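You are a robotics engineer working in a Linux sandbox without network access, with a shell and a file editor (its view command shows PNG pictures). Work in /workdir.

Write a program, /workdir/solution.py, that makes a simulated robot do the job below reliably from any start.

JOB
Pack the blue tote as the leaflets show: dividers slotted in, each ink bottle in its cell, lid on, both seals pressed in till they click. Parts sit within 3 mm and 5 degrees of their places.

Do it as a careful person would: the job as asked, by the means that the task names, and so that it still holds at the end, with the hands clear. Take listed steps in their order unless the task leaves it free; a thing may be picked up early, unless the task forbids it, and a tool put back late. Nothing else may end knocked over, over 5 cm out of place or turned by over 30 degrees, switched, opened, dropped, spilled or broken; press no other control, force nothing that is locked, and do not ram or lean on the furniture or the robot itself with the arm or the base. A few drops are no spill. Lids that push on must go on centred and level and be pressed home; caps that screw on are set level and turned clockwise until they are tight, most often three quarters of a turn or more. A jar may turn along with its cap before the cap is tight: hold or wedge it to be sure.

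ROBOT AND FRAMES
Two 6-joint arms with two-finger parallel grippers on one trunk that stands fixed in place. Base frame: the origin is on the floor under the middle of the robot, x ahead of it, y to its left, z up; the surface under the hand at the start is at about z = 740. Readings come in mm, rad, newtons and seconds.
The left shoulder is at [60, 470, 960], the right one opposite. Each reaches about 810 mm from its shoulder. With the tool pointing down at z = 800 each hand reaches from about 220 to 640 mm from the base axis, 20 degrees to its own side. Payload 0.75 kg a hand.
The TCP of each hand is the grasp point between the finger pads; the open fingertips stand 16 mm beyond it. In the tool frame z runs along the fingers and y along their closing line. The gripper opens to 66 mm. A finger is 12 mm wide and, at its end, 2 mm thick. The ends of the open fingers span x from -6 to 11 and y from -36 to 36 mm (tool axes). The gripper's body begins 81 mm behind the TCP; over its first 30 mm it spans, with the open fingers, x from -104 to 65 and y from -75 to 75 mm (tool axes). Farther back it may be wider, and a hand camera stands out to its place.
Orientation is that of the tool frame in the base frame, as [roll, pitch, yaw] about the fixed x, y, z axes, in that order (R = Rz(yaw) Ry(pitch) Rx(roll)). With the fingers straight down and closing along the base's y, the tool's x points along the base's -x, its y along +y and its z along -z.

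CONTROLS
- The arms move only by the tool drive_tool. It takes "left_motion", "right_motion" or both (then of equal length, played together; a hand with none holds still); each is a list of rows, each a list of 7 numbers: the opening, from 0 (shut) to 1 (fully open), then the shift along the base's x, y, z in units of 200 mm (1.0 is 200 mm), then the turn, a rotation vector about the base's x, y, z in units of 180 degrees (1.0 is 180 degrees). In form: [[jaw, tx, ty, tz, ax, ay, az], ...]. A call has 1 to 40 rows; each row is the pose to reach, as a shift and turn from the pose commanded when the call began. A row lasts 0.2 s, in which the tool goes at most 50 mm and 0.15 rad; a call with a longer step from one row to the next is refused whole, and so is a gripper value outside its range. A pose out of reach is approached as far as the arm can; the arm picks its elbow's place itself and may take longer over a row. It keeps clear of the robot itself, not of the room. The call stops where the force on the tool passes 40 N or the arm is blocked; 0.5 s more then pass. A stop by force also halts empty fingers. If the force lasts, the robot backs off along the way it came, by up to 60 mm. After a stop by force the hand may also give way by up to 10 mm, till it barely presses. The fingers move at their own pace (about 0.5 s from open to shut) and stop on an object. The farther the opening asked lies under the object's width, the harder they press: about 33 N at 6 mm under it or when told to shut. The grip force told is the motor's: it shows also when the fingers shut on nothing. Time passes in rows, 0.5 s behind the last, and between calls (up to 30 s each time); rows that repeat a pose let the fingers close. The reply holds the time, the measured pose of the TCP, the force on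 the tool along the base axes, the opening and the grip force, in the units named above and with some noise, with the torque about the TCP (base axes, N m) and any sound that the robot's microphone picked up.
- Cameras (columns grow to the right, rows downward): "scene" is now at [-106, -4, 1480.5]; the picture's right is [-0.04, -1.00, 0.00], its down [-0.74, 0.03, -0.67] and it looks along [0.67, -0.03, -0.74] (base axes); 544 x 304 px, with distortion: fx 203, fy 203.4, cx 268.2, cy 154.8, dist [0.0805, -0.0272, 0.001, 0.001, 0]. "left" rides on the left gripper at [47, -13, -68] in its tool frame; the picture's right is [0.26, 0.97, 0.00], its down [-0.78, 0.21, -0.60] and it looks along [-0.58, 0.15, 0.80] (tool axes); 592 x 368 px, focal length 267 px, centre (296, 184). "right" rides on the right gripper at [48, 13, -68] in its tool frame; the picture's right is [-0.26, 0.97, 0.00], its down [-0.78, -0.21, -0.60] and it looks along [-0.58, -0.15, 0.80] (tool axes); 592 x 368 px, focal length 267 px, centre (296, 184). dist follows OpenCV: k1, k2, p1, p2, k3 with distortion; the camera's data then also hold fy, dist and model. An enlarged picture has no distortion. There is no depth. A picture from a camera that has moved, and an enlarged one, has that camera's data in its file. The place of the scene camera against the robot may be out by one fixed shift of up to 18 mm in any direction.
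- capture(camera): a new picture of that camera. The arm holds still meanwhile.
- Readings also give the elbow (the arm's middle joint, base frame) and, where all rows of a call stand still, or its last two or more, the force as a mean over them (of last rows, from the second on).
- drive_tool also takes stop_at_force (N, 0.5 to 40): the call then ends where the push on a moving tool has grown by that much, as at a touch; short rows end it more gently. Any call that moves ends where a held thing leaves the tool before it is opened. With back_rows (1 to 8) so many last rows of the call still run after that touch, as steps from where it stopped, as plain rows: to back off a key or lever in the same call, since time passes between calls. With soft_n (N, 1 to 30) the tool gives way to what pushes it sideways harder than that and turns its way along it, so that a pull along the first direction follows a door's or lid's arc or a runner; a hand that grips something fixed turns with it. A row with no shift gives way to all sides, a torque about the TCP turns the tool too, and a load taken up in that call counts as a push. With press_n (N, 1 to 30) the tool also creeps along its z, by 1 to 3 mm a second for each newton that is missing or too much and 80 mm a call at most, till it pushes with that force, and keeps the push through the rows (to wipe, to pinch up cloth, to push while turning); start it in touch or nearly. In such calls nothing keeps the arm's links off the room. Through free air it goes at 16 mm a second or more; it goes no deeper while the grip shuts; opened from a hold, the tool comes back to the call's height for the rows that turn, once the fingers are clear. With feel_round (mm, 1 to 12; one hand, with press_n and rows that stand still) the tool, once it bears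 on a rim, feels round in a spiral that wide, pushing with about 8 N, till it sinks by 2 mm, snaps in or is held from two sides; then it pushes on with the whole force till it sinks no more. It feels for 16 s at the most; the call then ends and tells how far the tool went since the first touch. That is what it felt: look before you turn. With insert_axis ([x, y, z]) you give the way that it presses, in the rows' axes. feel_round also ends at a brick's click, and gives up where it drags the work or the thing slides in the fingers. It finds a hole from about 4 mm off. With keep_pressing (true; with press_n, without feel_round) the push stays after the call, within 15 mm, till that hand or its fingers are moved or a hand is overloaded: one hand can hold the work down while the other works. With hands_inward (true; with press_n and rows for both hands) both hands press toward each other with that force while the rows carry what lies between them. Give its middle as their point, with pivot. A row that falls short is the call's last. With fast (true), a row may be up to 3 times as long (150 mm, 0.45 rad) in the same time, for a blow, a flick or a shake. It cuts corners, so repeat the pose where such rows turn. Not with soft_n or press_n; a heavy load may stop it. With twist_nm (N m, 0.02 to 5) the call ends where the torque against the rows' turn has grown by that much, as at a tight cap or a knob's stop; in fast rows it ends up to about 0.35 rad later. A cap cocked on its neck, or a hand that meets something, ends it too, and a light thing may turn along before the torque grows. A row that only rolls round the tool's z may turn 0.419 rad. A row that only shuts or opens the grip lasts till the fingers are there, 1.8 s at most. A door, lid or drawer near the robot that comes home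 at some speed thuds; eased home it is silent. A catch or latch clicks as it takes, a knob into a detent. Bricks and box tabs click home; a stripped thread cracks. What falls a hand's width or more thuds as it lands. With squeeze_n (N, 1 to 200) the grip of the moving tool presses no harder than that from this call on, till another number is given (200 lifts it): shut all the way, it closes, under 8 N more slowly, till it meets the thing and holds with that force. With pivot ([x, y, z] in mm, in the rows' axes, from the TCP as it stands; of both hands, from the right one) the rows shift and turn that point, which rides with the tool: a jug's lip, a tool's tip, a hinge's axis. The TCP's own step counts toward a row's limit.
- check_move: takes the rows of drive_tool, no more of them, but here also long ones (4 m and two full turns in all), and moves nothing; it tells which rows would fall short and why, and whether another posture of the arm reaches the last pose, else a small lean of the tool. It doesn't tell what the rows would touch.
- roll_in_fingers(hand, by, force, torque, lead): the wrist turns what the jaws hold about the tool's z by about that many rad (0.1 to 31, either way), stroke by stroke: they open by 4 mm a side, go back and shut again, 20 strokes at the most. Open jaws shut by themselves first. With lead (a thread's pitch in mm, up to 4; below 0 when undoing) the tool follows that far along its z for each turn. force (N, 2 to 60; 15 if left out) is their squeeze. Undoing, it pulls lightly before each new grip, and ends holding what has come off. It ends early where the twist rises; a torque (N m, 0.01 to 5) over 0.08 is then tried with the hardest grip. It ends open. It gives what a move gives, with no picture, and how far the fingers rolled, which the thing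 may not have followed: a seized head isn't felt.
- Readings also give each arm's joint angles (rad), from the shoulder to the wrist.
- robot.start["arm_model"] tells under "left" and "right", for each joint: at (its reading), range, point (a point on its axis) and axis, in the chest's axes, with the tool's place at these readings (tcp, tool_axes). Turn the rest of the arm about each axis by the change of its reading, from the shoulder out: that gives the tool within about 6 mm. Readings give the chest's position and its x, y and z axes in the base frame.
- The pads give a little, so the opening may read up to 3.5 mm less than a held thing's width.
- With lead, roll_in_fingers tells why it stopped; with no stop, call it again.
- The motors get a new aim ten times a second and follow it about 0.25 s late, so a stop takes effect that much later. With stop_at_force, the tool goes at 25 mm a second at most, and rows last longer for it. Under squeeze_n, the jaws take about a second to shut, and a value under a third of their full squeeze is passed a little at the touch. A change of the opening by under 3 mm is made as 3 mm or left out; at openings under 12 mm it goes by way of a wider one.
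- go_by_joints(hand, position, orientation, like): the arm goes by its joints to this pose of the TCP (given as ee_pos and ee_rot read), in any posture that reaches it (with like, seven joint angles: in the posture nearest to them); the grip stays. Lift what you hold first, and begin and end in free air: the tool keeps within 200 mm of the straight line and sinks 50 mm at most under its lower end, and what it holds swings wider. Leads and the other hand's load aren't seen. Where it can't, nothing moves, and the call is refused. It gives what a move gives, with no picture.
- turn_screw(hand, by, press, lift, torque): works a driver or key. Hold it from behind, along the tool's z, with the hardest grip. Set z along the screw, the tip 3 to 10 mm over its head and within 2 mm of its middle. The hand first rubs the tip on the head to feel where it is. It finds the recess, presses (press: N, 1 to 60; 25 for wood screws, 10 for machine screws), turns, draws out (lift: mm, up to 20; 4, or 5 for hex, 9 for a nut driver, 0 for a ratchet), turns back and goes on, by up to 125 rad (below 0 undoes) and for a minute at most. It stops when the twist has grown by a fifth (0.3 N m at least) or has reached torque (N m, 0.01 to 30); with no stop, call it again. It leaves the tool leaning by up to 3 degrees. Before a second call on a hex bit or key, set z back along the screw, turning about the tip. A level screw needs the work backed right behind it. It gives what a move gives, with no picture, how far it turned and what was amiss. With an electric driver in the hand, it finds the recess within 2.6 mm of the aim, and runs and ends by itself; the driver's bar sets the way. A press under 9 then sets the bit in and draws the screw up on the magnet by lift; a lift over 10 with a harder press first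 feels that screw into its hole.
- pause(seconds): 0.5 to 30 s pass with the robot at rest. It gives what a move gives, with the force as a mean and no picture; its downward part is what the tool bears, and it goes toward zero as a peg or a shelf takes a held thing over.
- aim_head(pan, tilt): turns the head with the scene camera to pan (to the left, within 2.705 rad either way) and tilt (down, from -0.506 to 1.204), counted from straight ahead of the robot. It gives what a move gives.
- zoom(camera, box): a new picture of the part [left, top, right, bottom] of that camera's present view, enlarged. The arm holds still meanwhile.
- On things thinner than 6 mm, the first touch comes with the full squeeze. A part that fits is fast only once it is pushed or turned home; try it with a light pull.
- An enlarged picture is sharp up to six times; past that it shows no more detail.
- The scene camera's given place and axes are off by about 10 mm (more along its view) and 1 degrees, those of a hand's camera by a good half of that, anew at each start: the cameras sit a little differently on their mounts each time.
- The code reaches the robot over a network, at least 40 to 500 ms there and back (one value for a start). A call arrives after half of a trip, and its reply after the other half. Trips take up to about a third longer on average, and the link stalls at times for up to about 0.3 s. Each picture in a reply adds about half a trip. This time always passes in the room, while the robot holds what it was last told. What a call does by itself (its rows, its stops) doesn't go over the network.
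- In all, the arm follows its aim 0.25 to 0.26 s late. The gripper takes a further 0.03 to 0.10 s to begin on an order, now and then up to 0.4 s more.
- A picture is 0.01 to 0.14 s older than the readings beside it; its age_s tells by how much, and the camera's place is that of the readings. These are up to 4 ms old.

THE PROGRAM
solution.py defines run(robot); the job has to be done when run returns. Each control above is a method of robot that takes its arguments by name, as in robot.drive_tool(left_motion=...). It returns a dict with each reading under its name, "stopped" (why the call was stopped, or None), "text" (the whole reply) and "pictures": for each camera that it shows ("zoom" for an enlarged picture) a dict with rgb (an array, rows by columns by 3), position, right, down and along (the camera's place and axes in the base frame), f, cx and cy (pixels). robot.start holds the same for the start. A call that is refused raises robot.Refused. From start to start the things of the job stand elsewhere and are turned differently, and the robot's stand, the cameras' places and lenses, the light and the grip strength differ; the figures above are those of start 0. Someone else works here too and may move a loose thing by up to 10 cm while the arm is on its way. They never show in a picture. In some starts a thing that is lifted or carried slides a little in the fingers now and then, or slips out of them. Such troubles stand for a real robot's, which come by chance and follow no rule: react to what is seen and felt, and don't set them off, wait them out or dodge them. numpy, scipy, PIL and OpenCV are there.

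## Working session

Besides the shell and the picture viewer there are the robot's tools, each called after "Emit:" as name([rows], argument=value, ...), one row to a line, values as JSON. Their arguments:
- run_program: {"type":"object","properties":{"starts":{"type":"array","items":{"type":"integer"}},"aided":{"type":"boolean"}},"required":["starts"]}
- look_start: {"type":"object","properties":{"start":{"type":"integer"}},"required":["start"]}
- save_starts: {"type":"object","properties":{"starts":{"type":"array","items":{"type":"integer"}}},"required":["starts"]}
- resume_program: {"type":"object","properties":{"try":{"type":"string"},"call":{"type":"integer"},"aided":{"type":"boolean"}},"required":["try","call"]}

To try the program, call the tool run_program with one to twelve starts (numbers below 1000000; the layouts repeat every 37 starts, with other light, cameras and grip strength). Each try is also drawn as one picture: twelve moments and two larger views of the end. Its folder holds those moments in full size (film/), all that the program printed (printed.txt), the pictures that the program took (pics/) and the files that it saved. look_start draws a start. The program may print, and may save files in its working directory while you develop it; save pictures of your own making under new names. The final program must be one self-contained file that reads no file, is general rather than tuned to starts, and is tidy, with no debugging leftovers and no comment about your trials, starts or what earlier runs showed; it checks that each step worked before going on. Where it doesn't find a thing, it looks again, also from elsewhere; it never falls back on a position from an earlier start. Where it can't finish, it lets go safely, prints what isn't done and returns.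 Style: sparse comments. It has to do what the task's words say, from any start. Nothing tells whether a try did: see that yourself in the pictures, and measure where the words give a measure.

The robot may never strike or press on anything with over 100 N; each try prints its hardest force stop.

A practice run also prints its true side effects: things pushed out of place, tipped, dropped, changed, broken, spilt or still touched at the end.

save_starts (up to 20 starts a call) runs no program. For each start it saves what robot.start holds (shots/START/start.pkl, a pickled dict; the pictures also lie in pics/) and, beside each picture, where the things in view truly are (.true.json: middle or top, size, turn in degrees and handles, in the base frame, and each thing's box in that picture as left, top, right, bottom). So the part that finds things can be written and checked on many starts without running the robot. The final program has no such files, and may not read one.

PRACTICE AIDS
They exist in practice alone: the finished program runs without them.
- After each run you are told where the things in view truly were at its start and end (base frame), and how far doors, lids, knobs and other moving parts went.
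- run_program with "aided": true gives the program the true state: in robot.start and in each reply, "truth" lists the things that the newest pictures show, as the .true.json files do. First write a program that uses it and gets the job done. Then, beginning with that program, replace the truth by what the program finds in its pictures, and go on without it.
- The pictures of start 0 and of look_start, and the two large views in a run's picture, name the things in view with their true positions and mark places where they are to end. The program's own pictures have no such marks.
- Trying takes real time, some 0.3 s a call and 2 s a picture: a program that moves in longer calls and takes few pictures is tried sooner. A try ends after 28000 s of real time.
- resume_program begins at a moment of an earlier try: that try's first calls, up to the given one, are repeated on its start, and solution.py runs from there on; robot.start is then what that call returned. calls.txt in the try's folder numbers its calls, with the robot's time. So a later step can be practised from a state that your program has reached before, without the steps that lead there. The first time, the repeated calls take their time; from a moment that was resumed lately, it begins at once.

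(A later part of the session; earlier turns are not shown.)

```bash
cd /workdir && cat src/f_room.py
```

```text
# ---------------------------------------------------------------- the table and what is on it

SLOTS = [(LONG, flat(0, 36, 0, 8))] + [(SHORT, flat(x, y, 0, 8)) for x, y in ((-78, 0), (78, 0), (-78, -36), (78, -36))]
# For each kind of thing: how many there are, and the heights, half size and roundness of the patch that it shows.
KINDS = {TOTE: (1, [50], (135, 100), False), RACK: (1, [25], (150, 60), False), LID: (1, [12], (162, 70), False),
         HOLDER: (1, [18], (48, 19), False), **{BOTTLE[c]: (2, [42, 52, 64], (22, 22), True) for c in ("green", "yellow", "red")},
         BOTTLE["black"]: (2, [12, 30, 46, 62], (22, 22), True), SEAL: (2, [10], (11, 11), True)}
REVERSED = pose((0, 0, 48), rx(np.pi))
AROUND = [0 * X] + [r * rz(k * np.pi / 3 + a) @ X for r, a in ((0.22, 0), (0.44, np.pi / 6)) for k in range(6)]
SLANTS = [np.eye(3)] + [rz(k * np.pi / 5) @ ry(tilt * DEG) for tilt in (28, 56, 84, 112) for k in range(10)]
FOREARM = Shape("link", None, [block((0, 300), (-35, 35), (-35, 35))])


class Room:
    """Knows the arms, the cameras and the things, and looks at them."""

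    def __init__(self, robot):
        self.robot, self.rig = robot, Rig(robot.start)
        self.arms = {hand: Arm(robot, hand) for hand in HANDS}
        self.things, self.casts, self.held, self.trims, self.last, self.table = [], {}, {}, {}, None, None
        self.tote, self.fallen, self.rng = Thing(TOTE, flat(520, 0, np.pi / 2)), set(), np.random.default_rng(1)
        self.frames = {hand: robot.start["pictures"][hand] for hand in HANDS}

    def rest_joints(self, hand):
        """At rest a hand keeps out of the way, and its camera watches the tote from the side."""
        x, y = np.clip(self.tote.pose[:2, 3], (470, -240), (600, 240))
        across = max(260, 370 + SIDE[hand] * y)
        R = rx(SIDE[hand] * np.arctan2(across, 340)) @ DOWN
        return inverse(hand, self.lookout(hand, (x, y, TABLE + RIM), R, 1.05 * np.hypot(across, 340), 0.4))

    def bodies(self, camera):
        for hand, (thing, grip) in self.held.items():
            thing.pose = self.arms[hand].tool() @ inv(grip)
        found = [(t, t.shape, t.pose) for t in self.things] + [("trunk", TRUNK, np.eye(4))]
        for hand, arm in self.arms.items():
            elbow, wrist, T = links(hand, arm.q + arm.offset)
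            found.append((hand, gripper(round(arm.width), hand == camera), T))
            if hand != camera:
                along = unit(wrist - elbow)
                across = unit(np.cross(Z, along))
                found.append((hand, FOREARM, pose(elbow, np.c_[along, across, np.cross(along, across)])))
        return found

    def snap(self, camera, points=None):
        """A picture; with points, an enlarged one that holds them."""
        whole = self.frames[camera]
        size = np.array(whole["rgb"].shape[1::-1])
        if points is None:
            picture = self.robot.capture(camera=camera)["pictures"][camera]
        else:
            C = apply(inv(self.rig.camera(camera, self.arms[camera].q if camera in HANDS else None)), points)
            uv = C[:, :2] / np.maximum(C[:, 2:], 20)
            if whole.get("dist") is not None:
                r2 = (uv ** 2).sum(1, keepdims=True)
                uv = uv * (1 + whole["dist"][0] * r2 + whole["dist"][1] * r2 ** 2)
            uv = uv * whole["f"] + [whole["cx"], whole["cy"]]
            half = size * np.clip(0.55 * (np.ptp(uv, axis=0) / size).max(), 1 / 12, 0.499)
            middle = np.clip((uv.min(0) + uv.max(0)) / 2, half, size - half)
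            box = [float(v) for v in np.r_[middle - half, middle + half]]
            picture = self.robot.zoom(camera=camera, box=box)["pictures"]["zoom"]
        view = View(picture, camera, self.arms[camera].q if camera in HANDS else None)
        view.pose, view.bodies = self.rig.camera(camera, view.q), self.bodies(camera)
        view.vague = [thing for thing, grip in self.held.values()]
        if camera in self.trims:
            view.pose, view.trimmed = self.trims[camera] @ view.told, True
        self.balance(view)
        return view

    def balance(self, view):
        """The camera's colour cast and the picture's brightness, told by the bare table."""
        casts = self.casts.setdefault(view.camera, [])
        P = MAP[40:240:5, 130:630:5].reshape(-1, 3)
        P = P[view.inside(view.project(P))]
        P = P[~view.covered(P, grow=8)]
        if len(P) > 40:
            rgb = lookup(cv2.blur(view.rgb, (3, 3)), view.project(P)[None])[0]
            hue, middle = chroma(rgb), TABLE_HUE + (np.median(casts, 0) if casts else 0)
            for width in (0.25, 0.15, 0.1, 0.08):
                bare = np.linalg.norm(hue - middle, axis=1) < width
                middle = np.median(hue[bare], 0) if bare.any() else middle
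            if bare.mean() > 0.3:
                view.level = np.median(rgb[bare, 0])
                if bare.sum() > 150:
                    casts.append(middle - TABLE_HUE)
        if casts:
            view.cast = np.median(casts, 0).astype(np.float32)

    def overview(self):
        half = np.array([(x, y, TABLE + 30) for x in (280, 760) for y in (0, 630)] + [(210, 300, TABLE)])
        return [self.snap("scene", half * [1, s, 1]) for s in (1, -1)]

    def unexplained(self, view, colour, shady=True):
        """Where the view shows the colour and no known body accounts for it, nor, if shady, a body's shaded side."""
        shown = np.maximum(view.member(colour), view.member("grey") if colour == "black" else 0)
        known = [(t, t.shape, t.pose) for t in self.things if t.group is not TOTE or colour != self.top().shape.colour]
        for owner, shape, T in [b for b in view.bodies if isinstance(b[0], str)] + known:
            if shape.colour == colour or colour in ("grey", "black") and (shady or not shape.colour):
                for solid in shape.solids:
                    view.blot(shown, apply(T, solid.corners))
        return shown

    def plan_view(self, views, colour, heights):
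        """How much each map cell, taken at these heights, shows the colour where no known body accounts for it."""
        total, count = np.zeros((2,) + MAP.shape[:2], np.float32)
        for view in views:
            shown = self.unexplained(view, colour)
            for height in heights:
                uv = view.project(MAP + height * Z)
                total += lookup(shown, uv) * view.inside(uv)
                count += view.inside(uv)
        return total / np.maximum(count, 1)

    def measure_table(self, views):
        """The part of the table that lies before the leaflets."""
        bare = cv2.morphologyEx((self.plan_view(views, "table", [0]) > 0.3).astype(np.uint8), cv2.MORPH_OPEN, np.ones((7, 7)))
        parts = cv2.connectedComponents(bare)[1]
        central = np.bincount(parts[MAP_X < 680][:, np.abs(MAP_Y) < 430].ravel())
        bare = np.isin(parts, 1 + np.flatnonzero(central[1:] > 1500))
        area = cv2.fillConvexPoly(np.zeros(bare.shape, np.uint8), cv2.convexHull(np.argwhere(bare)[:, ::-1].astype(np.int32)), 1)
        far = max(660, np.percentile((bare * MAP_X[:, None]).max(0)[np.abs(MAP_Y) < 300], 70))
        area[MAP_X > far] = 0
        self.table = Table(2 * cv2.distanceTransform(np.pad(area, 1), cv2.DIST_L2, 3)[1:-1, 1:-1], far)

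    def spots(self, views, colour, heights, half, round_=False, most=5):
        """Likely places (x, y, yaw) of a patch of this colour and half size."""
        shown = self.plan_view(views, colour, heights)
        n = int(norm(half) / 2) + 22
        grid = 2.0 * np.stack(np.mgrid[-n:n + 1, -n:n + 1], -1)
        yaws, scores = [0.0] if round_ else np.arange(30) * np.pi / 30, []
        for yaw in yaws:
            local = np.abs(grid @ rz(yaw)[:2, :2])
            out = np.linalg.norm(local, axis=2) - half[0] if round_ else (local - half).max(2)
            core, halo = out < 0, (out > 14) & (out < 32)
            scores.append(cv2.filter2D(shown, -1, (core / core.sum() - 0.6 * halo / halo.sum()).astype(np.float32)))
        scores = np.array(scores)
        best, found = scores.max(0), []
        best[self.table.inland < 0.6 * min(half) if self.table else MAP_X > 700] = 0
        while len(found) < most and best.max() > 0.15:
            i, j = np.unravel_index(best.argmax(), best.shape)
            found.append((MAP_X[i], MAP_Y[j], yaws[scores[:, i, j].argmax()]))
            best[np.linalg.norm(MAP - MAP[i, j], axis=2) < max(22, 1.6 * min(half))] = 0
        return found

    def begin(self):
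        for hand, arm in self.arms.items():
            arm.home(self.rest_joints(hand))
        self.robot.aim_head(pan=0.0, tilt=0.85)
        self.frames["scene"] = self.robot.capture(camera="scene")["pictures"]["scene"]
        self.rig.head = camera_of(self.frames["scene"])
        self.moor()
        for hand in HANDS:
            for attempt in range(4):
                before = copy.deepcopy(self.rig)
                if self.calibrate(hand):
                    break
                self.rig = before
                self.moor()
            else:
                raise Trouble(f"the {hand} arm could not be calibrated")
        for hand, arm in self.arms.items():
            arm.offset = self.rig.offset(hand)
        self.measure_table(self.overview())

    def guesses(self, top, views):
        """Poses at which the tote or its lid may stand, each with a close view."""
        (heights, half), z, was = KINDS[top.shape][1:3], top.pose[2, 3], yaw_of(top.pose)
        for x, y, yaw in self.spots(views, top.shape.colour, np.add(heights, z - TABLE), half, most=3):
            T = flat(x, y, was + wrap(yaw - was, np.pi), z)
            view = self.close_up(Thing(top.shape, T), margin=50)
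            for swing in (0, 8, -8, 16, -16, 24, -24):
                yield T @ flat(0, 0, swing * DEG, 0), view

    def moor(self):
        """Finds the tote, by which the arms are calibrated."""
        self.things = []
        for attempt in range(3):
            for T, view in self.guesses(self.tote, self.overview()):
                self.rig.moor(T)
                if self.rig.learn(view, self.tote):
                    self.tote.pose, self.things = self.rig.tote(), [self.tote]
                    return
        raise Trouble("the tote is not to be seen")

    def lookout(self, hand, target, R, distance, up=0.33):
        """The tool pose that has the target in the open part of the hand camera's picture."""
        return pose(target - R @ apply(self.rig.lens(hand), distance * unit([0, -up, 1])), R)

    def calibrate(self, hand):
        """Views the tote from several poses; tells whether that worked and the tote has stayed where it was."""
        arm, rig = self.arms[hand], self.rig
        target, home = apply(rig.tote(), RIM * Z), bearing_of(hand, rig.tote()[:3, 3])
        T = np.array([self.lookout(hand, target, leaning(home + b, t, r), d)
                      for b, t, r, d in self.rng.uniform((-1, 0, -1.7, 270), (1, 1.1, 1.7, 430), (500, 4))])
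        T = T[(strain(hand, T) < 2.2) & (T[:, 2, 3] > TABLE + 200) & (T[:, 1, 3] * SIDE[hand] < 120)][:60]
        choices = [(q, rig.slopes(hand, q, False)[1]) for q in inverses(hand, T)[0]]
        noise, views, spare = spread(0.5, 0.5, 0.6, 0.15, 0.12, 0.08), [], max(0, len(choices) - 11)
        while len(choices) > spare and len(views) < 7:
            worth = [np.linalg.slogdet(J @ rig.doubt @ J.T + noise)[1] - 0.5 * np.abs(q - arm.q).max() for q, J in choices]
            arm.jaw = OPEN if len(views) < 4 else 44
            arm.swing(choices.pop(int(np.argmax(worth)))[0], pace=40)
            view = self.snap(hand)
            if rig.learn(view, self.tote):
                views.append((view, round(arm.width)))
        fingers = 0
        for view, width in views:
            view.pose = rig.camera(hand, view.q)
            fingers += rig.learn(view, Thing(gripper(width), None))
        arm.jaw = OPEN
        arm.swing(self.rest_joints(hand), pace=40)
        self.tote.pose = rig.tote()
        fit = Fit(TOTE, self.tote.pose, resting(self.tote, 4, 2), [self.close_up(self.tote)], self.tote)
        return len(views) >= 5 and fingers >= 2 and fit.sure() and norm(gap(self.tote.pose, fit.pose)[:3]) < 2.5

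    def bulk(self, arm):
        """Points on the gripper and its load, and the things that they have to clear."""
        points, load = np.vstack(hand_skin(round(max(arm.jaw, arm.width))))[::3], None
        if arm.hand in self.held:
            load, grip = self.held[arm.hand]
            points = np.vstack([points, apply(inv(grip), load.shape.skin)])
        return points, [t for t in self.things if t is not load] + self.table.fixtures

    def above(self, arm, T, margin=8):
        """The lowest tool pose over T that is clear of everything."""
        points, things = self.bulk(arm)
        return shifted(T, max(0, Relief(things, T).rise(T[None], points, margin).max()) * Z)

    def travel(self, arm, goal, pace=35.0):
        """Takes the tool to the goal, high enough to clear everything on the way."""
        if arm.adrift:
            with contextlib.suppress(self.robot.Refused):
                arm.home(arm.q)
        hand, start = arm.hand, arm.tool()
        self.trims.pop(hand, None)
        points, things = self.bulk(arm)
        relief = Relief(things, [flat(x, y, 0) for x in (0, 900) for y in (-900, 900)])
        lows = [apply(T, points)[:, 2].min() for T in (start, goal)]
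        far = norm((start - goal)[:2, 3]) > 150
        for level in np.arange(TABLE + RIM + 8 if far else min(lows + [1000]), 1100, 12):
            a, b = (arm.joints(within_reach(hand, shifted(T, (level - low) * Z)) if level > low else T) for T, low in zip((start, goal), lows))
            T = np.array([forward(hand, q + arm.offset) for q in np.linspace(a, b, int(np.abs(b - a).max() / 0.04) + 2)])
            if relief.rise(T, points, 16).max() <= 0:
                break
        stops = [q for q, low in zip((a, b), lows) if level > low + 1]
        must(arm.swing(*stops, arm.joints(goal), pace=pace), "the arm was stopped")

    def rest(self, hand):
        arm = self.arms[hand]
        if np.abs(arm.q - self.rest_joints(hand)).max() > 0.05:
            self.travel(arm, forward(hand, self.rest_joints(hand) + arm.offset), 45)
        if hand not in self.held and arm.jaw < OPEN:
            arm.grip(OPEN, 3)

    def vantage(self, hand, points, choices, but=None):
        """Of (tool pose, cost) choices, the best one from which the hand's camera sees the points."""
        T, cost = np.reshape([c[0] for c in choices], (-1, 4, 4)), np.array([c[1] for c in choices])
        cost = cost + strain(hand, T)
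        T, cost = T[cost < np.inf], cost[cost < np.inf]
        if not len(T):
            return None
        cost += np.where(Relief(self.things + self.table.fixtures, T).rise(T, np.vstack(hand_skin(OPEN))[::3], 16)[0] < 0, 0, np.inf)
        for other, arm in self.arms.items():
            if other != hand:
                body = np.linspace(arm.tool()[:3, 3], links(other, arm.q)[1], 4)
                apart = [np.linalg.norm(T[:, None, :3, 3] - back * T[:, None, :3, 2] - body, axis=2).min(1) for back in (0, 100, 200)]
                cost[np.min(apart, 0) < 210] = np.inf
        view, best, bound = View(self.frames[hand], hand), None, np.inf
        still = [b for b in self.bodies(hand) if b[0] != hand]
        for i in np.argsort(cost)[:40]:
            if cost[i] >= bound:
                break
            view.pose, view.bodies = T[i] @ self.rig.lens(hand), still + [(hand, gripper(round(self.arms[hand].jaw), True), T[i])]
            seen = (view.inside(view.project(points), 8) & ~view.covered(points, but)).mean()
            if cost[i] + 8 * (1 - seen) < bound and seen > 0.3:
                best, bound = T[i], cost[i] + 8 * (1 - seen)
        return best

    def find(self, shape):
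        return [t for t in self.things if t.shape is shape]

    def top(self):
        """The tote, or its lid once that is on."""
        return next((t for t in self.find(LID) if t.place is not None), self.tote)

    def shove(self, thing, T):
        step = T @ inv(thing.pose)
        for t in {thing} | {t for t in self.things if thing.group and t.group is thing.group}:
            t.pose = step @ t.pose

    def refit(self, thing, view, mm, deg, around=True):
        """Fits the thing near its pose, a seal either way round, and moves it there if it is really seen."""
        shape, views = thing.shape, [view]
        fit = Fit(shape, thing.pose, resting(thing, mm, deg), views, thing)
        if around and shape.profiles and fit.share < 0.75:
            doubt = resting(thing, shape.radius / 11, deg, 3 if view.camera in HANDS else 0.6)
            fits = [Fit(shape, shifted(thing.pose, shape.radius * d), doubt, views, thing) for d in AROUND]
            fit = max([fit] + [f for f in fits if f.share > 0.7 and f.score > fit.score + 8 and f.sure()], key=lambda f: f.score)
        if shape is SEAL:
            other = Fit(SEAL, fit.pose @ REVERSED, resting(thing, mm, deg), views, thing)
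            fit = other if other.score > fit.score + 8 else fit
        if not fit.sure() or thing is not self.tote and not self.coverage(thing, fit.pose, views) > 0.22:
            return None
        if thing in self.things:
            self.shove(thing, fit.pose)
        thing.pose = fit.pose
        return fit

    @staticmethod
    def coverage(thing, T, views, least=1):
        """How much of the thing's visible surface, at the pose T, has its colour."""
        P, shown = apply(T, thing.shape.core), []
        for view in views:
            seen = view.inside(view.project(P)) & ~view.covered(P, thing)
            if seen.any():
                shown += list(lookup(view.member(thing.shape.colour), view.project(P[seen])[None])[0])
        return np.mean(shown) if len(shown) >= least else np.nan

    def close_up(self, thing, camera="scene", margin=12):
        corners = thing.shape.corners
        return self.snap(camera, apply(thing.pose, corners + margin * np.sign(corners - thing.shape.middle)))

    def register(self, views, mark):
        """Corrects the views' poses by a thing whose place is known; gives those that can be relied on."""
        fits = {}
        for view in views:
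            doubt = spread(1.2, 1.2, 0.3, 0.05, 0.05, 0.3) if view.trimmed else spread(1.5, 1.5, 1, 0.25, 0.25, 0.4)
            doubt = moved(doubt, pose(-mark.shape.middle))
            if view.camera in HANDS and not view.trimmed:
                doubt += moved(spread(0.3, 0.3, 0.3, 0.2, 0.2, 0.2), inv(view.pose) @ mark.pose)
            fits[view] = Fit(mark.shape, mark.pose, doubt, [view], mark)
        good = [view for view, fit in fits.items() if fit.sure(20)]
        must(good or all(fit.expected < 60 for fit in fits.values()), f"the {mark.name} is not where it was")
        for view in good:
            view.pose = mark.pose @ inv(fits[view].pose) @ view.pose
        return [view for view in views if view in good or view.trimmed]

    def watch(self, margin=12):
        """Ties the resting cameras to the tote, and gives their views of it."""
        top = self.top()
        views = self.register([self.close_up(top, camera, margin) for camera in ("scene",) + HANDS if camera not in self.held], top)
        self.trims = {view.camera: view.pose @ inv(view.told) for view in views}
        return views

    def stirred(self, thing, views):
        """Whether the picture has changed where the thing stands."""
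        P, changes = apply(thing.pose, thing.shape.skin), []
        for old, new in zip(self.last, views):
            seen = new.inside(new.project(P)) & ~new.covered(P, thing) & ~old.covered(P, thing)
            if seen.any():
                a, b = (lookup(cv2.blur(v.rgb, (3, 3)), new.project(P[seen])[None])[0] / v.level for v in (old, new))
                changes += list(np.abs(a - b).max(1) > 0.1 + 0.15 * np.minimum(a, b).max(1))
        return len(changes) > 0.25 * len(P) and np.mean(changes) > 0.15

    def lacking(self):
        counts = {**{shape: kind[0] for shape, kind in KINDS.items()}, LONG: 1, SHORT: 3}
        return [shape for shape, n in counts.items() if sum(t.shape is shape for t in self.things) < n]

    def examine(self, shape, guesses, view, mm, deg):
        """The guesses that fit, with their scores."""
        found = []
        for T in guesses:
            thing = Thing(shape, T)
            fit = self.refit(thing, view, mm, deg, len(guesses) == 1) and self.refit(thing, view, 2, 3, False)
            if fit:
                found.append((fit.share + self.coverage(thing, thing.pose, [view]), thing))
        return found

    def adopt(self, found):
        for score, thing in sorted(found, key=lambda f: -f[0]):
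            core = apply(thing.pose, thing.shape.core)
            taken = max((np.mean(s.distance(apply(inv(t.pose), core)) < 0) for t in self.things for s in t.shape.solids), default=0)
            if score > 0.85 and taken < 0.1 and thing.shape in self.lacking():
                self.things.append(thing)

    def identify(self, shape, x, y, yaw, camera):
        """The poses in which the shape fits at this spot, standing or lying on whatever is there."""
        T = flat(x, y, wrap(yaw + np.pi / 2, np.pi) - np.pi / 2)
        ground = Relief(self.things, T).rise(np.array([shifted(T, 8 * d) for d in (X, -X, Y, -Y)]), [(0, 0, 0)], 1).min() - 1
        T = shifted(T, ground * (ground < 25) * Z)
        view = self.close_up(Thing(shape, T @ LYING[SEAL] if shape is SEAL else T), camera, 25)
        if shape is SEAL:
            usual, toppled, mm, deg = T @ shape.turns[:12:2] @ LYING[SEAL], [T @ pose(-16 * Z) @ REVERSED], 5, 12
        else:
            usual = [T @ flat(0, 0, swing * DEG, 0) for swing in ((0,) if shape in BOTTLES else (0, 8, -8))]
            toppled, mm, deg = T @ shape.turns[::2] @ LYING[shape] if shape in BOTTLES else [], 11, 4
        found = self.examine(shape, usual, view, mm, deg)
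        if shape in self.fallen:
            found += [(score - 0.15, thing) for score, thing in self.examine(shape, toppled, view, mm, 12)]
        return found

    def seek(self, views):
        """Looks in these views for whatever is not known."""
        camera = views[0].camera
        for shape in self.lacking():
            for view in views:
                view.bodies = self.bodies(camera)
            found = []
            if shape in KINDS:
                for spot in self.spots(views, shape.colour, *KINDS[shape][1:]):
                    found += self.identify(shape, *spot, camera)
                    self.adopt([f for f in found if f[0] > 1.5])
                    if shape not in self.lacking():
                        break
            for rack in self.find(RACK):
                for kind, at in SLOTS:
                    if kind is shape and all(norm((t.pose - rack.pose @ at)[:3, 3]) > 15 for t in self.find(shape)):
                        view = self.close_up(Thing(shape, rack.pose @ at), camera, 25)
                        for score, thing in self.examine(shape, [rack.pose @ at], view, 2, 1):
                            thing.group = RACK
                            found.append((score, thing))
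            self.adopt(found)

    def rummage(self, shape):
        """Looks on and in the tote for a fallen thing at any slant, where all the resting cameras see its colour."""
        views = self.watch(45)
        maps = [self.unexplained(view, shape.colour, False) for view in views]
        glow = lambda P: np.prod([0.1 + lookup(shown, view.project(P)) for view, shown in zip(views, maps)], 0).mean(-1)
        middles, found = apply(self.tote.pose, lattice((-170, 170), (-80, 80), (40, 130), 10)), []
        peak = middles[glow(middles[:, None] + shape.core - shape.middle).argmax()]
        doubt = moved(spread(5, 5, 5, 10, 10, 1), pose(-shape.middle))
        for R in SLANTS:
            T = np.array([pose(peak + d, R) @ pose(-shape.middle) for d in lattice((-20, 20), (-20, 20), (-25, 15), 5)])
            T = T[Relief(self.things, T).rise(T, shape.core, 1)[0] < 5]
            if len(T):
                T = T[glow(np.array([apply(P, shape.core) for P in T])).argmax()]
                found.append(Fit(shape, T, doubt, views))
        for rough in sorted(found, key=lambda f: -f.score)[:1]:
            fit = max((Fit(shape, shifted(rough.pose, shape.radius * d), doubt, views) for d in AROUND), key=lambda f: f.score)
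            thing = Thing(shape, fit.pose)
            self.adopt([(fit.share + self.coverage(thing, fit.pose, views), thing)] * (fit.sure(40) and fit.share > 0.65))

    def track_tote(self, views):
        """Finds the tote, open or closed, also where it has been moved to with all that is in it."""
        top = self.top()
        before = top.pose
        if self.refit(top, self.close_up(top), 5, 3):
            return
        for T, view in self.guesses(top, views):
            self.shove(top, T)
            if self.refit(top, view, 25, 4) and self.refit(top, self.close_up(top), 5, 3):
                return
        self.shove(top, before)
        raise Trouble("the tote is not to be seen")

    def survey(self):
        """Brings the places of all things up to date."""
        for hand in HANDS:
            self.rest(hand)
        self.trims = {}
        views = self.overview()
        self.track_tote(views)
        held = [thing for thing, grip in self.held.values()]
        for thing in [t for t in self.things if t not in held and (not t.group or t.shape is RACK)]:
            if thing.failures or self.stirred(thing, views):
                if not self.refit(thing, self.close_up(thing), 5, 3):
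                    self.things = [t for t in self.things if t is not thing and not (thing.shape is RACK and t.group is RACK)]
        self.last = views
        for shape in self.fallen.intersection(self.lacking(), BOTTLES):
            self.rummage(shape)
        self.seek(views)

    def search(self):
        """Looks with the hands' cameras for whatever is not known, most of all where the scene camera cannot see."""
        P = MAP[::10, ::10][self.table.inland[::10, ::10] > 0] + 10 * Z
        for t in self.things:
            P = P[np.min([s.distance(apply(inv(t.pose), P)) for s in t.shape.solids], 0) > 8]
        hidden = self.last[0].covered(P)
        for P in (P[hidden], P, P[hidden], P):
            for hand, arm in self.arms.items():
                mine = P[P[:, 1] * SIDE[hand] < 0]
                if self.lacking() and len(mine) and hand not in self.held:
                    home = bearing_of(hand, mine.mean(0))
                    choices = [(self.lookout(hand, mine.mean(0), leaning(home + b, t, r), d), 0) for b, t, r, d in self.rng.uniform(
                        (-1, 0, -1.7, 300), (1, 0.8, 1.7, 450), (150, 4))]
                    T = self.vantage(hand, mine, [c for c in choices if c[0][2, 3] > TABLE + 170])
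                    if T is not None:
                        self.travel(arm, T)
                        self.seek([self.snap(hand)])
                        self.rest(hand)
```

```bash
cd /workdir && cat src/g_work.py
```

```text
# ---------------------------------------------------------------- handling

MASS = {LONG: 0.03, SHORT: 0.015, LID: 0.15, SEAL: 0.0, TOTE: 0.0, **{b: 0.1 for b in BOTTLES}}
# The heights over its place at which a part is lined up and at which it has found its way in.
ENTRY = {LONG: (65, 43), SHORT: (65, 43), LID: (12, 0), SEAL: (20, 7), **{b: (58, 25) for b in BOTTLES}}


class Packer(Room):
    """Carries out the planner's moves."""

    def __init__(self, robot):
        super().__init__(robot)
        self.begun, self.missed, self.fresh, self.left = None, [], None, []

    def visit(self, arm, thing, R):
        """A view of the thing from close by, with the tool turned as nearly like R as may be."""
        P = apply(thing.pose, thing.shape.core)
        P = P[P[:, 2] >= np.median(P[:, 2])]
        upright = unit(np.cross(R[:, 2], -Z)) * np.arccos(np.clip(-R[2, 2], -1, 1))
        near = 130 + 0.7 * thing.shape.radius
        choices = [(self.lookout(arm.hand, P.mean(0), turn(s * upright) @ R, near + d),
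                    d / 60 + 2 * s * norm(upright) + thing.failures * self.rng.random())
                   for d in (0, 30, 70, 120, 180) for s in (0, 0.35, 0.7, 1)]
        T = self.vantage(arm.hand, P, choices, thing)
        if T is None:
            return self.close_up(thing)
        self.travel(arm, T)
        return self.snap(arm.hand) if thing.shape.radius > 50 else self.close_up(thing, arm.hand)

    def surroundings(self, arm, thing):
        """The hand's and the scene camera's views of the thing and the place below the hand."""
        below = arm.tool()[:3, 3] * [1, 1, 0] + [(x, y, TABLE) for x in (-90, 90) for y in (-130, 130)]
        return [self.snap(arm.hand), self.snap("scene", np.vstack([below, apply(thing.pose, thing.shape.corners)]))]

    def check_near(self, thing, views):
        """Raises Trouble if the thing or a loose neighbour is missing from its place."""
        for t in self.things:
            if t is thing is not self.tote or not t.group and not thing.failures and norm((t.pose - thing.pose)[:2, 3]) < 150 + t.shape.radius:
                must(not self.coverage(t, t.pose, views, len(t.shape.core) / 2) < 0.12, f"the {t.name} is not where it was")

    def opening(self, thing, T, width):
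        """How wide the fingers may open round the thing at the tool pose T."""
        if not width:
            return 0
        relief = Relief([t for t in self.things if t is not thing] + self.table.fixtures, T)
        costs = {width + more: relief.crowding(T[None], width + more)[0] for more in (9, 14, 20)}
        return max(w for w, cost in costs.items() if cost <= costs[width + 9] < np.inf or w == width + 9)

    def approach(self, arm, move):
        """Looks at the thing from close by, and brings the fingers down to it."""
        thing, planned = move.thing, move.thing.pose
        mark = self.find(RACK)[0] if thing.group is RACK else thing
        arm.jaw = OPEN
        view = self.visit(arm, thing, (thing.pose @ move.take)[:3, :3])
        must(self.refit(mark, view, 2.5, 1.5 if mark.group else 3), f"the {mark.name} is not where it was")
        off = gap(planned, thing.pose)
        must(norm(off[:3]) < 12 * (1 + thing.failures) and norm(off[3:]) < 20 * DEG, f"the {thing.name} lies otherwise than it seemed")
        over = within_reach(arm.hand, self.above(arm, thing.pose @ move.take, 16), 595)
        self.travel(arm, over)
        views = self.surroundings(arm, mark)
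        self.check_near(mark, views)
        fit = Fit(mark.shape, mark.pose, resting(mark, 1, 0.5 if mark.group else 2), views[:1], mark)
        must(fit.share > (0.6 if mark.shape.radius > 150 else 0.35) or fit.expected < 40, f"the {mark.name} is not where it was")
        if fit.share > 0.7 and fit.count > 30:
            self.shove(mark, fit.pose)
        T = thing.pose @ move.take
        arm.grip(self.opening(thing, T, move.width), 2)
        for height in sorted({self.above(arm, T)[2, 3] - T[2, 3], 12}, reverse=True):
            must(arm.slide(within_reach(arm.hand, shifted(T, height * Z), 597)), "the hand was stopped")
            arm.settle(within_reach(arm.hand, shifted(T, height * Z), 597), 1.0, 3, learn=height > 12)
        must(arm.slide(T, learn=False), "the hand was stopped")
        must(norm(arm.settle(T, 1.0, 3, learn=False) * [0.7, 0.7, 1]) < 3.5, f"the hand does not get round the {thing.name}")

    def rake(self, arm, move):
        self.approach(arm, move)
        self.things.remove(move.thing)
        arm.slide(shifted(move.thing.pose @ move.take, move.step), 4, learn=False)
        self.withdraw(arm)

    def grasp(self, arm, move):
        thing = move.thing
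        self.approach(arm, move)
        grip = inv(thing.pose) @ arm.tool()
        must(max(1.2, 0.78 * move.width - 1) < arm.grip(0) < move.width + 3, f"the {thing.name} is not between the fingers")
        if thing is not self.top():
            self.held[arm.hand] = thing, move.take @ nudge(gap(move.take, grip) * [1, 0, 1, 0, 1, 0])
            thing.group, arm.load, self.begun = None, MASS[thing.shape], move

    def release(self, arm, thing, width):
        if self.held.pop(arm.hand, None):
            self.begun = None
        arm.load = 0.0
        arm.grip(self.opening(thing, arm.tool(), width))
        self.withdraw(arm)

    def withdraw(self, arm):
        over = within_reach(arm.hand, shifted(self.above(arm, arm.tool(), 8), 3 * Z), 595)
        must(arm.slide(over, 8, learn=False), "the hand was stopped")

    def sight(self, arm, mark, error, play, needed=True):
        """Measures how the load sits in the fingers, and gives the tool's true pose within the one that is read."""
        thing, grip = self.held[arm.hand]
        views = self.surroundings(arm, mark or thing)
        own = views[0]
        own.pose = arm.tool() @ error @ self.rig.lens(arm.hand)
        if mark:
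            both = np.vstack([apply(t.pose, t.shape.corners) for t in (thing, mark)])
            views = self.register(views + [self.snap(OTHER[arm.hand], both)], mark)
        else:
            self.check_near(thing, views)
        tool, fits = own.pose @ inv(self.rig.lens(arm.hand)), []
        for mm, deg in ((1.5 * play, play * (0.15 if thing.shape in BOTTLES else 1.5)), (6, 8)):
            doubt = spread(mm, 0.4, mm, min(deg, 0.6), deg, min(deg, 0.6)) + (own not in views) * spread(2, 2, 2, 0.5, 0.5, 0.5)
            fits.append(Fit(thing.shape, tool @ inv(grip), moved(doubt, inv(grip)), views, thing))
        fit = fits[fits[1].share > fits[0].share + 0.1]
        if fit.sure(10):
            self.held[arm.hand] = thing, inv(fit.pose) @ tool
        must(fit.sure(10) or not needed and arm.width > 0.6 * self.begun.width, f"the {thing.name} is not seen in the hand")
        return inv(arm.tool()) @ tool

    def aim(self, arm, goal, height, error):
        """The pose to be read when the load is at this height over the goal."""
        return shifted(goal @ self.held[arm.hand][1] @ inv(error), height * Z)

    def bring(self, arm, goal, height, error, free=True):
        """Takes the load to this height over the goal; tells how far above that it stays."""
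        T = self.aim(arm, goal, height, error)
        must(arm.slide(T, 4, free and height > 10), "the hand was stopped")
        if free:
            arm.settle(T, 0.6, point=apply(inv(T), goal[:3, 3] + height * Z), learn=height > 10)
        return arm.tool()[2, 3] - T[2, 3]

    def entered(self, arm, goal, error):
        """Whether the load stands straight in the mouth of its place."""
        thing, grip = self.held[arm.hand]
        off = inv(goal) @ arm.tool() @ error @ inv(grip)
        return norm(off[:2, 3]) < 3 and off[2, 3] < ENTRY[thing.shape][1] + 4.5 and norm(off[:2, 2]) < 4 * DEG

    def lower(self, arm, goal, mark, error):
        """Leads the load in; tells whether it may be let go. A divider that binds in the fingers slides home by itself."""
        thing = self.held[arm.hand][0]
        inside = ENTRY[thing.shape][1]
        if thing.shape in BOTTLES:
            if self.bring(arm, goal, inside, error) > 5:
                return False
            early = self.bring(arm, goal, 1.5, error)
            return early < 4 or self.bring(arm, goal, early + 2.5, error) < 4
        if not self.entered(arm, goal, error):
            self.bring(arm, goal, inside, error, False)
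        error = self.sight(arm, mark, error, 0.5, False)
        if not self.entered(arm, goal, error):
            return False
        if thing.shape not in DIVIDERS:
            self.press(arm, self.aim(arm, goal, 0, error), 55 if thing.shape is SEAL else 20)
            return thing.shape is LID or arm.snapped
        for height in (32, 21, 11, 2):
            if self.aim(arm, goal, height, error)[2, 3] < arm.tool()[2, 3]:
                if self.bring(arm, goal, height, error, False) > 5 + 5 * min(thing.failures, 2):
                    break
        return arm.follow([arm.q] * 2, learn=False)

    def insert(self, arm, goal, mark):
        """Lines the load up over its place and leads it in; if it catches, tries a little to either side."""
        thing, error = self.held[arm.hand][0], np.eye(4)
        arm.snapped = False
        if thing.shape in DIVIDERS and self.entered(arm, goal, error) and self.lower(arm, goal, mark, error):
            return
        self.withdraw(arm)
        T, mouth = self.aim(arm, goal, 0, error), ENTRY[thing.shape][0]
        clear = max(mouth, self.above(arm, T)[2, 3] - T[2, 3])
        self.travel(arm, shifted(T, clear * Z), 25)
        sideways = 1.4 * (thing.shape not in BOTTLES) * (X if thing.failures % 2 else Y)
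        for goal in (goal, goal @ pose(sideways), goal @ pose(-sideways)):
            error = self.sight(arm, mark, error, 1)
            if clear > mouth + 10:
                self.bring(arm, goal, clear, error)
            self.bring(arm, goal, mouth, error)
            error = self.sight(arm, mark, error, 0.6)
            self.bring(arm, goal, mouth, error)
            if self.lower(arm, goal, mark, error):
                return
            self.bring(arm, goal, clear, error, False)
        raise Trouble(f"the {thing.name} does not go in")

    def press(self, arm, T, most):
        """Pushes straight down at T, harder step by step, till it clicks; a light push then stays, so as not to undo that."""
        for force in range(0, most + 1, 5):
            arm.load = -force / 9.81
            ran = arm.follow([arm.joints(T)] * 2, learn=False)
            if arm.snapped or not ran:
                break
        arm.load = -0.7 * arm.snapped
        arm.follow([arm.q] * 2, learn=False)
        arm.load = 0.0

    def audit(self):
        """Checks the part last packed; before the lid, all the bottles."""
        top, views = self.top(), self.watch()
        packed = [t for t in self.things if t.place is not None and top is self.tote]
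        for thing in [t for t in packed if t is self.fresh or t.shape in BOTTLES and self.undone()[0] is LID]:
            T, middle, slotted = thing.pose, thing.shape.middle, thing.shape in DIVIDERS
            wide = spread(0.5, 1, 14, 1, 4, 1) if slotted else spread(5, 5, 3, 3, 3, 1)
            fits = [Fit(thing.shape, T, moved(doubt, pose(-middle)), views, thing) for doubt in (spread(1.5, 1.5, 0.4, 0.2, 0.2, 0.2), wide)]
            fit = fits[fits[1].share > fits[0].share + 0.1]
            miss = gap(T @ pose(middle), fit.pose @ pose(middle))
            slack = 4 if slotted else 2.2 if placing(thing.place, top.pose[None]).min() < 5 else 3
            if fit.share > 0.5 and (norm(miss[int(slotted):3]) > slack or norm(miss[3:5]) > 4 * DEG):
                thing.pose, thing.place, thing.group = fit.pose, None, None
                thing.failures += 1
            elif fit.share < 0.5 and self.coverage(thing, T, views) < 0.2:
                self.things.remove(thing)
            else:
                thing.failures = 0
        self.fresh = None

    def set_down(self, arm, goal, mark=None):
        self.travel(arm, self.above(arm, self.aim(arm, goal, 0, np.eye(4)), 16), 25)
        error = self.sight(arm, mark, np.eye(4), 1, False)
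        self.bring(arm, goal, 6, error)
        self.bring(arm, goal, -1, error, False)

    def carry(self, arm, move):
        thing, mark = move.thing, self.top()
        goal = move.goal @ move.leave @ inv(move.take)
        if move.place is None:
            self.withdraw(arm)
            self.set_down(arm, goal, mark if goal[2, 3] > TABLE + RIM else None)
        else:
            self.insert(arm, goal, mark)
        thing.pose, thing.place, thing.group = goal, move.place, None if move.place is None else TOTE
        self.release(arm, move.thing, move.width)
        if move.place is None:
            thing.failures = 0
        elif thing.shape is SEAL and not arm.snapped:
            thing.place = thing.group = None
            raise Trouble("the seal has come out of its catch")
        else:
            self.fresh, self.left = thing, []

    def drag(self, arm, move):
        """Pulls in stages, each time aiming ahead by as much as the tote has held the hand back."""
        self.left.append(self.tote.pose)
        goal, lead = move.goal @ inv(move.thing.pose) @ arm.tool(), np.zeros(3)
        for T in line(arm.tool(), goal, 30) + [goal] * 2:
            ahead = shifted(T @ pose(R=turn(lead[2] * T[2, :3])), np.r_[lead[:2], 0])
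            slid = arm.slide(within_reach(arm.hand, ahead, 597), 4, learn=False)
            if not slid:
                break
            lag = np.r_[(T - arm.tool())[:2, 3], rotvec(T[:3, :3] @ arm.tool()[:3, :3].T)[2]]
            lead = np.clip(lead + 0.8 * lag, (-20, -20, -0.12), (20, 20, 0.12))
        arm.follow([arm.q] * 2, learn=False)
        self.shove(move.thing, move.goal if slid else arm.tool() @ inv(move.take))
        self.release(arm, move.thing, move.width)

    def perform(self, move):
        arm = self.arms[move.hand]
        if isinstance(move, Push):
            return self.rake(arm, move)
        if arm.hand not in self.held:
            self.grasp(arm, move)
        return self.drag(arm, move) if move.thing is self.top() else self.carry(arm, move)

    def check_hold(self):
        """Forgets a thing that has slipped out of the fingers."""
        move = self.begun
        if move and self.arms[move.hand].width < max(1.2, 0.6 * move.width):
            self.things.remove(move.thing)
            self.fallen.add(move.thing.shape)
            self.release(self.arms[move.hand], move.thing, move.width)

    def recover(self, move):
        """Draws back after a failed move, keeping hold of what is still in the hand."""
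        arm = self.arms[move.hand]
        move.thing.failures += 1
        if arm.hand in self.held:
            self.check_hold()
            self.withdraw(arm)
        else:
            self.release(arm, move.thing, max(move.width, arm.width - 9))

    def forget(self, stuck):
        """Loose things that keep failing, or that no move can be found for, are to be looked for anew."""
        due = [PLACES[k][1] for k in Planner(self.things, self.table).now] if stuck else []
        kept = [thing for thing, grip in self.held.values()] + self.find(RACK)
        self.things = [t for t in self.things if t.group is TOTE or t in kept or t.failures != 4 and t.shape not in due]

    def next_move(self):
        for attempt in range(4):
            with contextlib.suppress(Trouble):
                self.check_hold()
                self.survey()
                self.forget(attempt % 2)
                if self.lacking() != self.missed or attempt:
                    self.search()
                    self.missed = self.lacking()
                self.audit()
                move = Planner(self.things, self.table, self.begun).next(self.left)
                if move:
                    return move
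        raise Trouble(f"no {self.undone()[0].name} is in sight and reach")

    def undone(self):
        return [shape for k, (step, shape, at) in enumerate(PLACES) if all(t.place != k for t in self.things)]

    def work(self):
        self.begin()
        for count in range(70):
            if not self.undone():
                return
            move = self.next_move()
            must(move.thing.failures < 8, f"the {move.thing.name} could not be handled")
            try:
                self.perform(move)
            except (Trouble, self.robot.Refused) as trouble:
                print(f"trying again: {trouble}")
                with contextlib.suppress(Trouble):
                    self.recover(move)

    def finish(self):
        """Puts back whatever is still held, and takes the hands clear."""
        for hand, arm in self.arms.items():
            with contextlib.suppress(Trouble, self.robot.Refused):
                if hand in self.held:
                    self.set_down(arm, self.begun.origin)
                    self.release(arm, self.begun.thing, self.begun.width)
                if self.table:
                    self.rest(hand)


def run(robot):
    packer = Packer(robot)
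    try:
        packer.work()
    except (Trouble, robot.Refused) as trouble:
        print(f"stopped: {trouble}")
    finally:
        packer.finish()
    undone = packer.undone()
    print("not in place: " + ", ".join(shape.name for shape in undone) if undone else "the tote is packed and sealed")
```

```bash
cd /workdir && mkdir -p bak/v15 && cp src/*.py bak/v15/ && cat dev/x_6.py dev/x_common.py dev/x_spy.py dev/x_drop.py; cat dev/sl.sh; cat dev/final.py; df -h /workdir | tail -1
```

```text
RESUME = None
MAXT = 12
class Abort(Exception): pass


def run(robot):
    R = Rec(robot); spy(R)
    try:
        room = restore(R, *RESUME) if RESUME else Packer(R)
        if RESUME: room.begin = lambda: None
        nm, pf, rc, sr = Packer.next_move, Packer.perform, Packer.recover, Packer.search
        tally = [0, 0]
        def next_move(s):
            R.verbose = 0
            if tally[0] >= MAXT or tally[1] > 50: raise Abort()
            tally[1] += 1
            if s.table:
                for h in HANDS: s.rest(h)
                b = s.__dict__.pop('begin', None)
                if s.__dict__.get('done') is not None: report(s, R, s.__dict__.pop('done'))
                R.say('CHECKPOINT', checkpoint(s), 't', R.t)
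            t0 = time.process_time(); m = nm(s)
            R.say('MOVE', describe(m), 'cpu %.0f' % (time.process_time() - t0), 'lacking', [x.name for x in s.lacking()]); R.verbose = 1
            return m
        def perform(s, m):
            try: pf(s, m); s.done = m.thing
            except Trouble as e: R.say('TROUBLE', e); tally[0] += 1; raise
        def search(s):
            a = s.lacking(); sr(s); R.say('SEARCH', [x.name for x in a], '->', [x.name for x in s.lacking()])
        Packer.next_move, Packer.perform, Packer.search = next_move, perform, search
        au = Packer.audit
        def audit(s):
            things = [t for t in s.things if t.place is not None]
            R.verbose = 1; au(s); R.verbose = 0
            for t in things:
                if t.place is None or t not in s.things: R.say('TROUBLE audit', t.name, t in s.things); tally[0] += 0.5
        Packer.audit = audit
        cal = Packer.calibrate
        def calibrate(s, h):
            r = cal(s, h); R.say('CAL', h, r, len(s.rig.seen), s.rig.offset(h) / DEG); return r
        Packer.calibrate = calibrate
        try: room.work()
        except Abort: R.say('ABORT'); print('abort'); R.save(); return
        except (Trouble, R.Refused) as e: print('stopped:', e); R.say('STOPPED', e, traceback.format_exc()[-400:])
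        room.finish()
        if room.__dict__.get('done') is not None: report(room, R, room.done)
        print('undone', len(room.undone())); R.say('END', len(room.undone()), R.t, 'cpu', time.process_time())
    except Exception:
        R.say(traceback.format_exc()[-900:]); print('CRASH')
    R.save()
import types, sys, copyreg
_m = types.ModuleType('prog'); _m.__dict__.update(globals()); sys.modules['prog'] = _m
for _c in list(globals().values()):
    if isinstance(_c, type) and _c.__module__ == __name__: _c.__module__ = 'prog'
_SH = {s.name: s for s in [TOTE, SEAL, LID, RACK, HOLDER, LONG, SHORT, TRUNK, FOREARM] + list(BOTTLE.values())}


class _P(pickle.Pickler):
    def persistent_id(s, o):
        if isinstance(o, Shape) and _SH.get(o.name) is o: return o.name
        if type(o).__name__ == 'Rec': return 'robot'


def dump(o, path):
    with open(path, 'wb') as f: _P(f).dump(o)


def load(path, R=None):
    class U(pickle.Unpickler):
        def persistent_load(s, i): return R if i == 'robot' else _SH[i]
    return U(open(path, 'rb')).load()


def cube(c, r):
    return np.asarray(c, float) + np.array(list(itertools.product((-r, r), repeat=3)))


def checkpoint(room):
    R = room.robot
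    n = R.base + len([1 for l in R.log if not isinstance(l[2], str)])
    last = room.last
    for v in last or []: v.maps = {}
    dump(room, 'room%d.pkl' % n)
    return n


def restore(R, run, n):
    import glob
    R.base = n
    return load(glob.glob('/workdir/runs/%s/room%d.pkl' % (run, n))[0], R)


KEY = {'rack': 'rack', 'holder': 'holder', 'lid': 'lid', 'tote': 'blue', 'seal': 'orange'}


def true_of(R, t):
    key, c = KEY.get(t.name, t.name.split()[0]), apply(t.pose, t.shape.middle)
    near = [o for o in R.truth or [] if key in o['name'] and not (key == 'orange' and 'holder' in o['name'])]
    return min(near, key=lambda o: norm(np.array(o['centre']) - c)) if near else None


def compare(room, R):
    """errors of the world model against the newest truth"""
    out = []
    for t in room.things:
        o = true_of(R, t)
        if o: out.append('%s%s' % (t.name[:3], (apply(t.pose, t.shape.middle) - o['centre']).round().astype(int)))
    return ' '.join(out)


def spy(R):
    """logs the fits and the steps, and keeps a drawing of each fit"""
    os.makedirs('fits', exist_ok=True)
    init, count = Fit.__init__, [0]
    def fit_init(s, shape, prior, doubt, views, but=None):
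        init(s, shape, prior, doubt, views, but)
        if not R.__dict__.get('verbose'): return
        count[0] += 1
        d = gap(prior @ pose(shape.middle), s.pose @ pose(shape.middle)); d[3:] /= DEG
        sd = np.sqrt(np.diag(moved(s.doubt, pose(shape.middle)))) * [1, 1, 1, 57, 57, 57] if s.count else ''
        R.say('   fit%d %s %s n%s s%.2f d%s sd%s' % (count[0], shape.name[:6], '+'.join(v.camera[0] for v in views), s.matched, s.share, d, sd))
        for k, v in enumerate(views):
            im = cv2.resize(v.rgb[:, :, ::-1].astype(np.uint8), None, fx=1.5, fy=1.5, interpolation=cv2.INTER_CUBIC)
            E = s.visible(v)
            for p in v.project(apply(s.pose, E[:, :3])) * 1.5:
                cv2.circle(im, (int((p[0] - .5) * 16), int((p[1] - .5) * 16)), 14, (0, 255, 0) if shape.colour != 'green' else (255, 0, 255), -1, cv2.LINE_AA, 4)
            cv2.imwrite('fits/%d_%d.jpg' % (count[0], k), im)
    Fit.__init__ = fit_init
    def wrap_method(cls, name, show):
        f = getattr(cls, name)
        def g(s, *a, **k):
            r = f(s, *a, **k)
            if R.__dict__.get('verbose'): R.say('  ', name, show(s, a, r))
            return r
        setattr(cls, name, g)
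    wrap_method(Arm, 'grip', lambda s, a, r: '%.1f %s' % (r, rel(last[0], s) if last[0] and a[0] else ''))
    last = [None, None]
    def rel(s, arm):
        if arm.hand in s.held: last[:] = s, s.held[arm.hand][0]
        thing = last[1]
        if not thing or thing.place is None and arm.hand not in s.held: return ''
        o, t = true_of(R, thing), true_of(R, s.tote)
        if not (o and t): return ''
        T = flat(*t['centre'][:2], yaw_of(s.tote.pose))
        return 'true%s tilt%s' % (apply(inv(T), o['centre']), o['tilt'])
    wrap_method(Packer, 'bring', lambda s, a, r: 'h%d miss%s F%s %s' % (a[2], (a[0].tool() - s.aim(*a[:4]))[:3, 3], a[0].force, rel(s, a[0])))
    wrap_method(Packer, 'withdraw', lambda s, a, r: rel(s, a[0]))
    follow = Arm.follow
    def fol(s, path, *a, **k):
        r = follow(s, path, *a, **k)
        if s.load < 0: R.say('   push %.0f' % (-9.81 * s.load), (s.tool() - forward(s.hand, path[-1] + s.offset))[:3, 3], s.force, [(o['centre'], o['tilt']) for o in R.truth or [] if ('lid' in o['name'] or 'orange' in o['name']) and o['centre'][2] > 790])
        return r
    Arm.follow = fol


def describe(m):
    if isinstance(m, Push): return '%s PUSH %s %s by %s' % (m.hand, m.thing.name, m.thing.pose[:2, 3].round(), m.step.round())
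    T, G = m.thing.pose @ m.take, m.goal @ m.leave
    return '%s %s %s->%s place %s cost %.1f tilt %d,%d' % (m.hand, m.thing.name, m.thing.pose[:2, 3].round(), m.goal[:2, 3].round(), m.place, m.cost,
                                                           np.arccos(min(1, -T[2, 2])) / DEG, np.arccos(min(1, -G[2, 2])) / DEG)


def report(room, R, thing):
    """true pose of a thing in the tote's true frame"""
    R.capture(camera='scene')
    o, t = true_of(R, thing), true_of(R, room.tote)
    if o and t:
        T = flat(*t['centre'][:2], yaw_of(room.tote.pose) + wrap(t['yaw'] * DEG - yaw_of(room.tote.pose), np.pi))
        at = apply(inv(T), o['centre']) - apply(PLACES[thing.place][2], thing.shape.middle) if thing.place is not None else o['centre'] - apply(thing.pose, thing.shape.middle)
        R.say('   TRUE', thing.name, at, 'tilt', o.get('tilt'), 'yaw', round(wrap(o['yaw'] - t['yaw'], 90), 1), 'tote', t['centre'], t['yaw'])


MAXT = 30
_run6 = run


def run(robot):
    """practice: lets some bottles go over the tote"""
    rng = np.random.default_rng(int(abs(robot.start['left_ee_pos'][0]) * 10))
    ins, rum, state = Packer.insert, Packer.rummage, dict(n=int(rng.integers(2)), last=None)
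    def insert(s, arm, goal, mark):
        thing = s.held[arm.hand][0]
        if thing.shape in BOTTLES:
            state['n'] += 1
            if state['n'] % 3 == 2:
                s.withdraw(arm)
                for k in range(20):
                    at = s.tote.pose @ flat(*rng.uniform((-140, -60), (140, 60)), 0, 0)
                    T = shifted(s.aim(arm, goal, 0, np.eye(4)), np.r_[(at - goal)[:2, 3], RIM - FLOOR + 18])
                    if strain(arm.hand, T[None])[0] < 3: break
                s.travel(arm, T, 25)
                arm.grip(50); arm.slide(within_reach(arm.hand, shifted(arm.tool(), 45 * Z))); arm.grip(0)
                s.robot.capture(camera='scene')
                s.robot.say('DROP', thing.name, apply(inv(s.tote.pose), at[:3, 3]))
                raise Trouble('dropped for practice')
        return ins(s, arm, goal, mark)
    def rummage(s, shape):
        n = checkpoint(s); before = list(s.things); rum(s, shape)
        s.robot.say('RUMMAGE', n, shape.name, [(apply(t.pose, shape.middle), round(np.arccos(min(1, t.pose[2, 2])) / DEG)) for t in s.things if t not in before],
                    'true', [(o['centre'], o['tilt']) for o in s.robot.truth or [] if shape.colour in o['name'] and all(norm(apply(t.pose, shape.middle) - o['centre']) > 12 for t in before if t.shape is shape)])
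    Packer.insert, Packer.rummage = insert, rummage
    und = Packer.undone
    Packer.undone = lambda s: [x for x in und(s) if x is not SEAL and x is not LID] if s.table and not any(x in BOTTLES for x in und(s)) else und(s)
    _run6(robot)
#!/bin/bash
# summary of a log
grep "DROP\|RUMMAGE\|MOVE\|TROUBLE\|TRUE\|SEARCH\|CHECKP\|STOP\|END" runs/$1/log.txt | sed 's/ lacking \[\]//; s/ divider//; s/ bottle//; s/\.0\b//g; s/\.\([] ]\)/\1/g; s/  */ /g; s/, 783\]/]/' | awk '/CHECKP/{c=$2;next}/TRUE/{sub(/.*TRUE [a-z]* /,"");printf " => %s",$0;next}{printf "\n%s %s", c, substr($0,1,130)}'; echo
"""last true offsets of the packed parts in the tote's true frame (aided runs)"""
import sys; sys.path.insert(0,'/workdir/dev')
from draw import *
for d in sorted(glob.glob('/workdir/runs/%s*'%sys.argv[1])):
    log=[l for l in pickle.load(open(d+'/rec.pkl','rb')) if not isinstance(l[2],str)]
    out={}
    for i,l in enumerate(log):
        tr=l[2].get('truth'); t=[o for o in tr or [] if 'blue' in o['name']]
        if not t: continue
        T=flat(*t[0]['centre'][:2],wrap(t[0]['yaw']*DEG-np.pi/2,np.pi)+np.pi/2)
        for o in tr:
            p=apply(inv(T),o['centre'])
            for k,(st,sh,at) in enumerate(PLACES):
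                key={'seal':'orange seal','lid':'lid'}.get(sh.name,sh.name.split()[0]); e=p-apply(at,sh.middle)
                if key in o['name'] and norm(e)<12: out[k]=(round(norm(e),1),o.get('tilt'),i)
    print(d[-8:],len(log),' '.join('%d:%s/%s'%(k,*out[k][:2]) for k in sorted(out)),'seen till',min([v[2] for v in out.values()],default=0))
/dev/vda        252G   27G   55G  34% /
```

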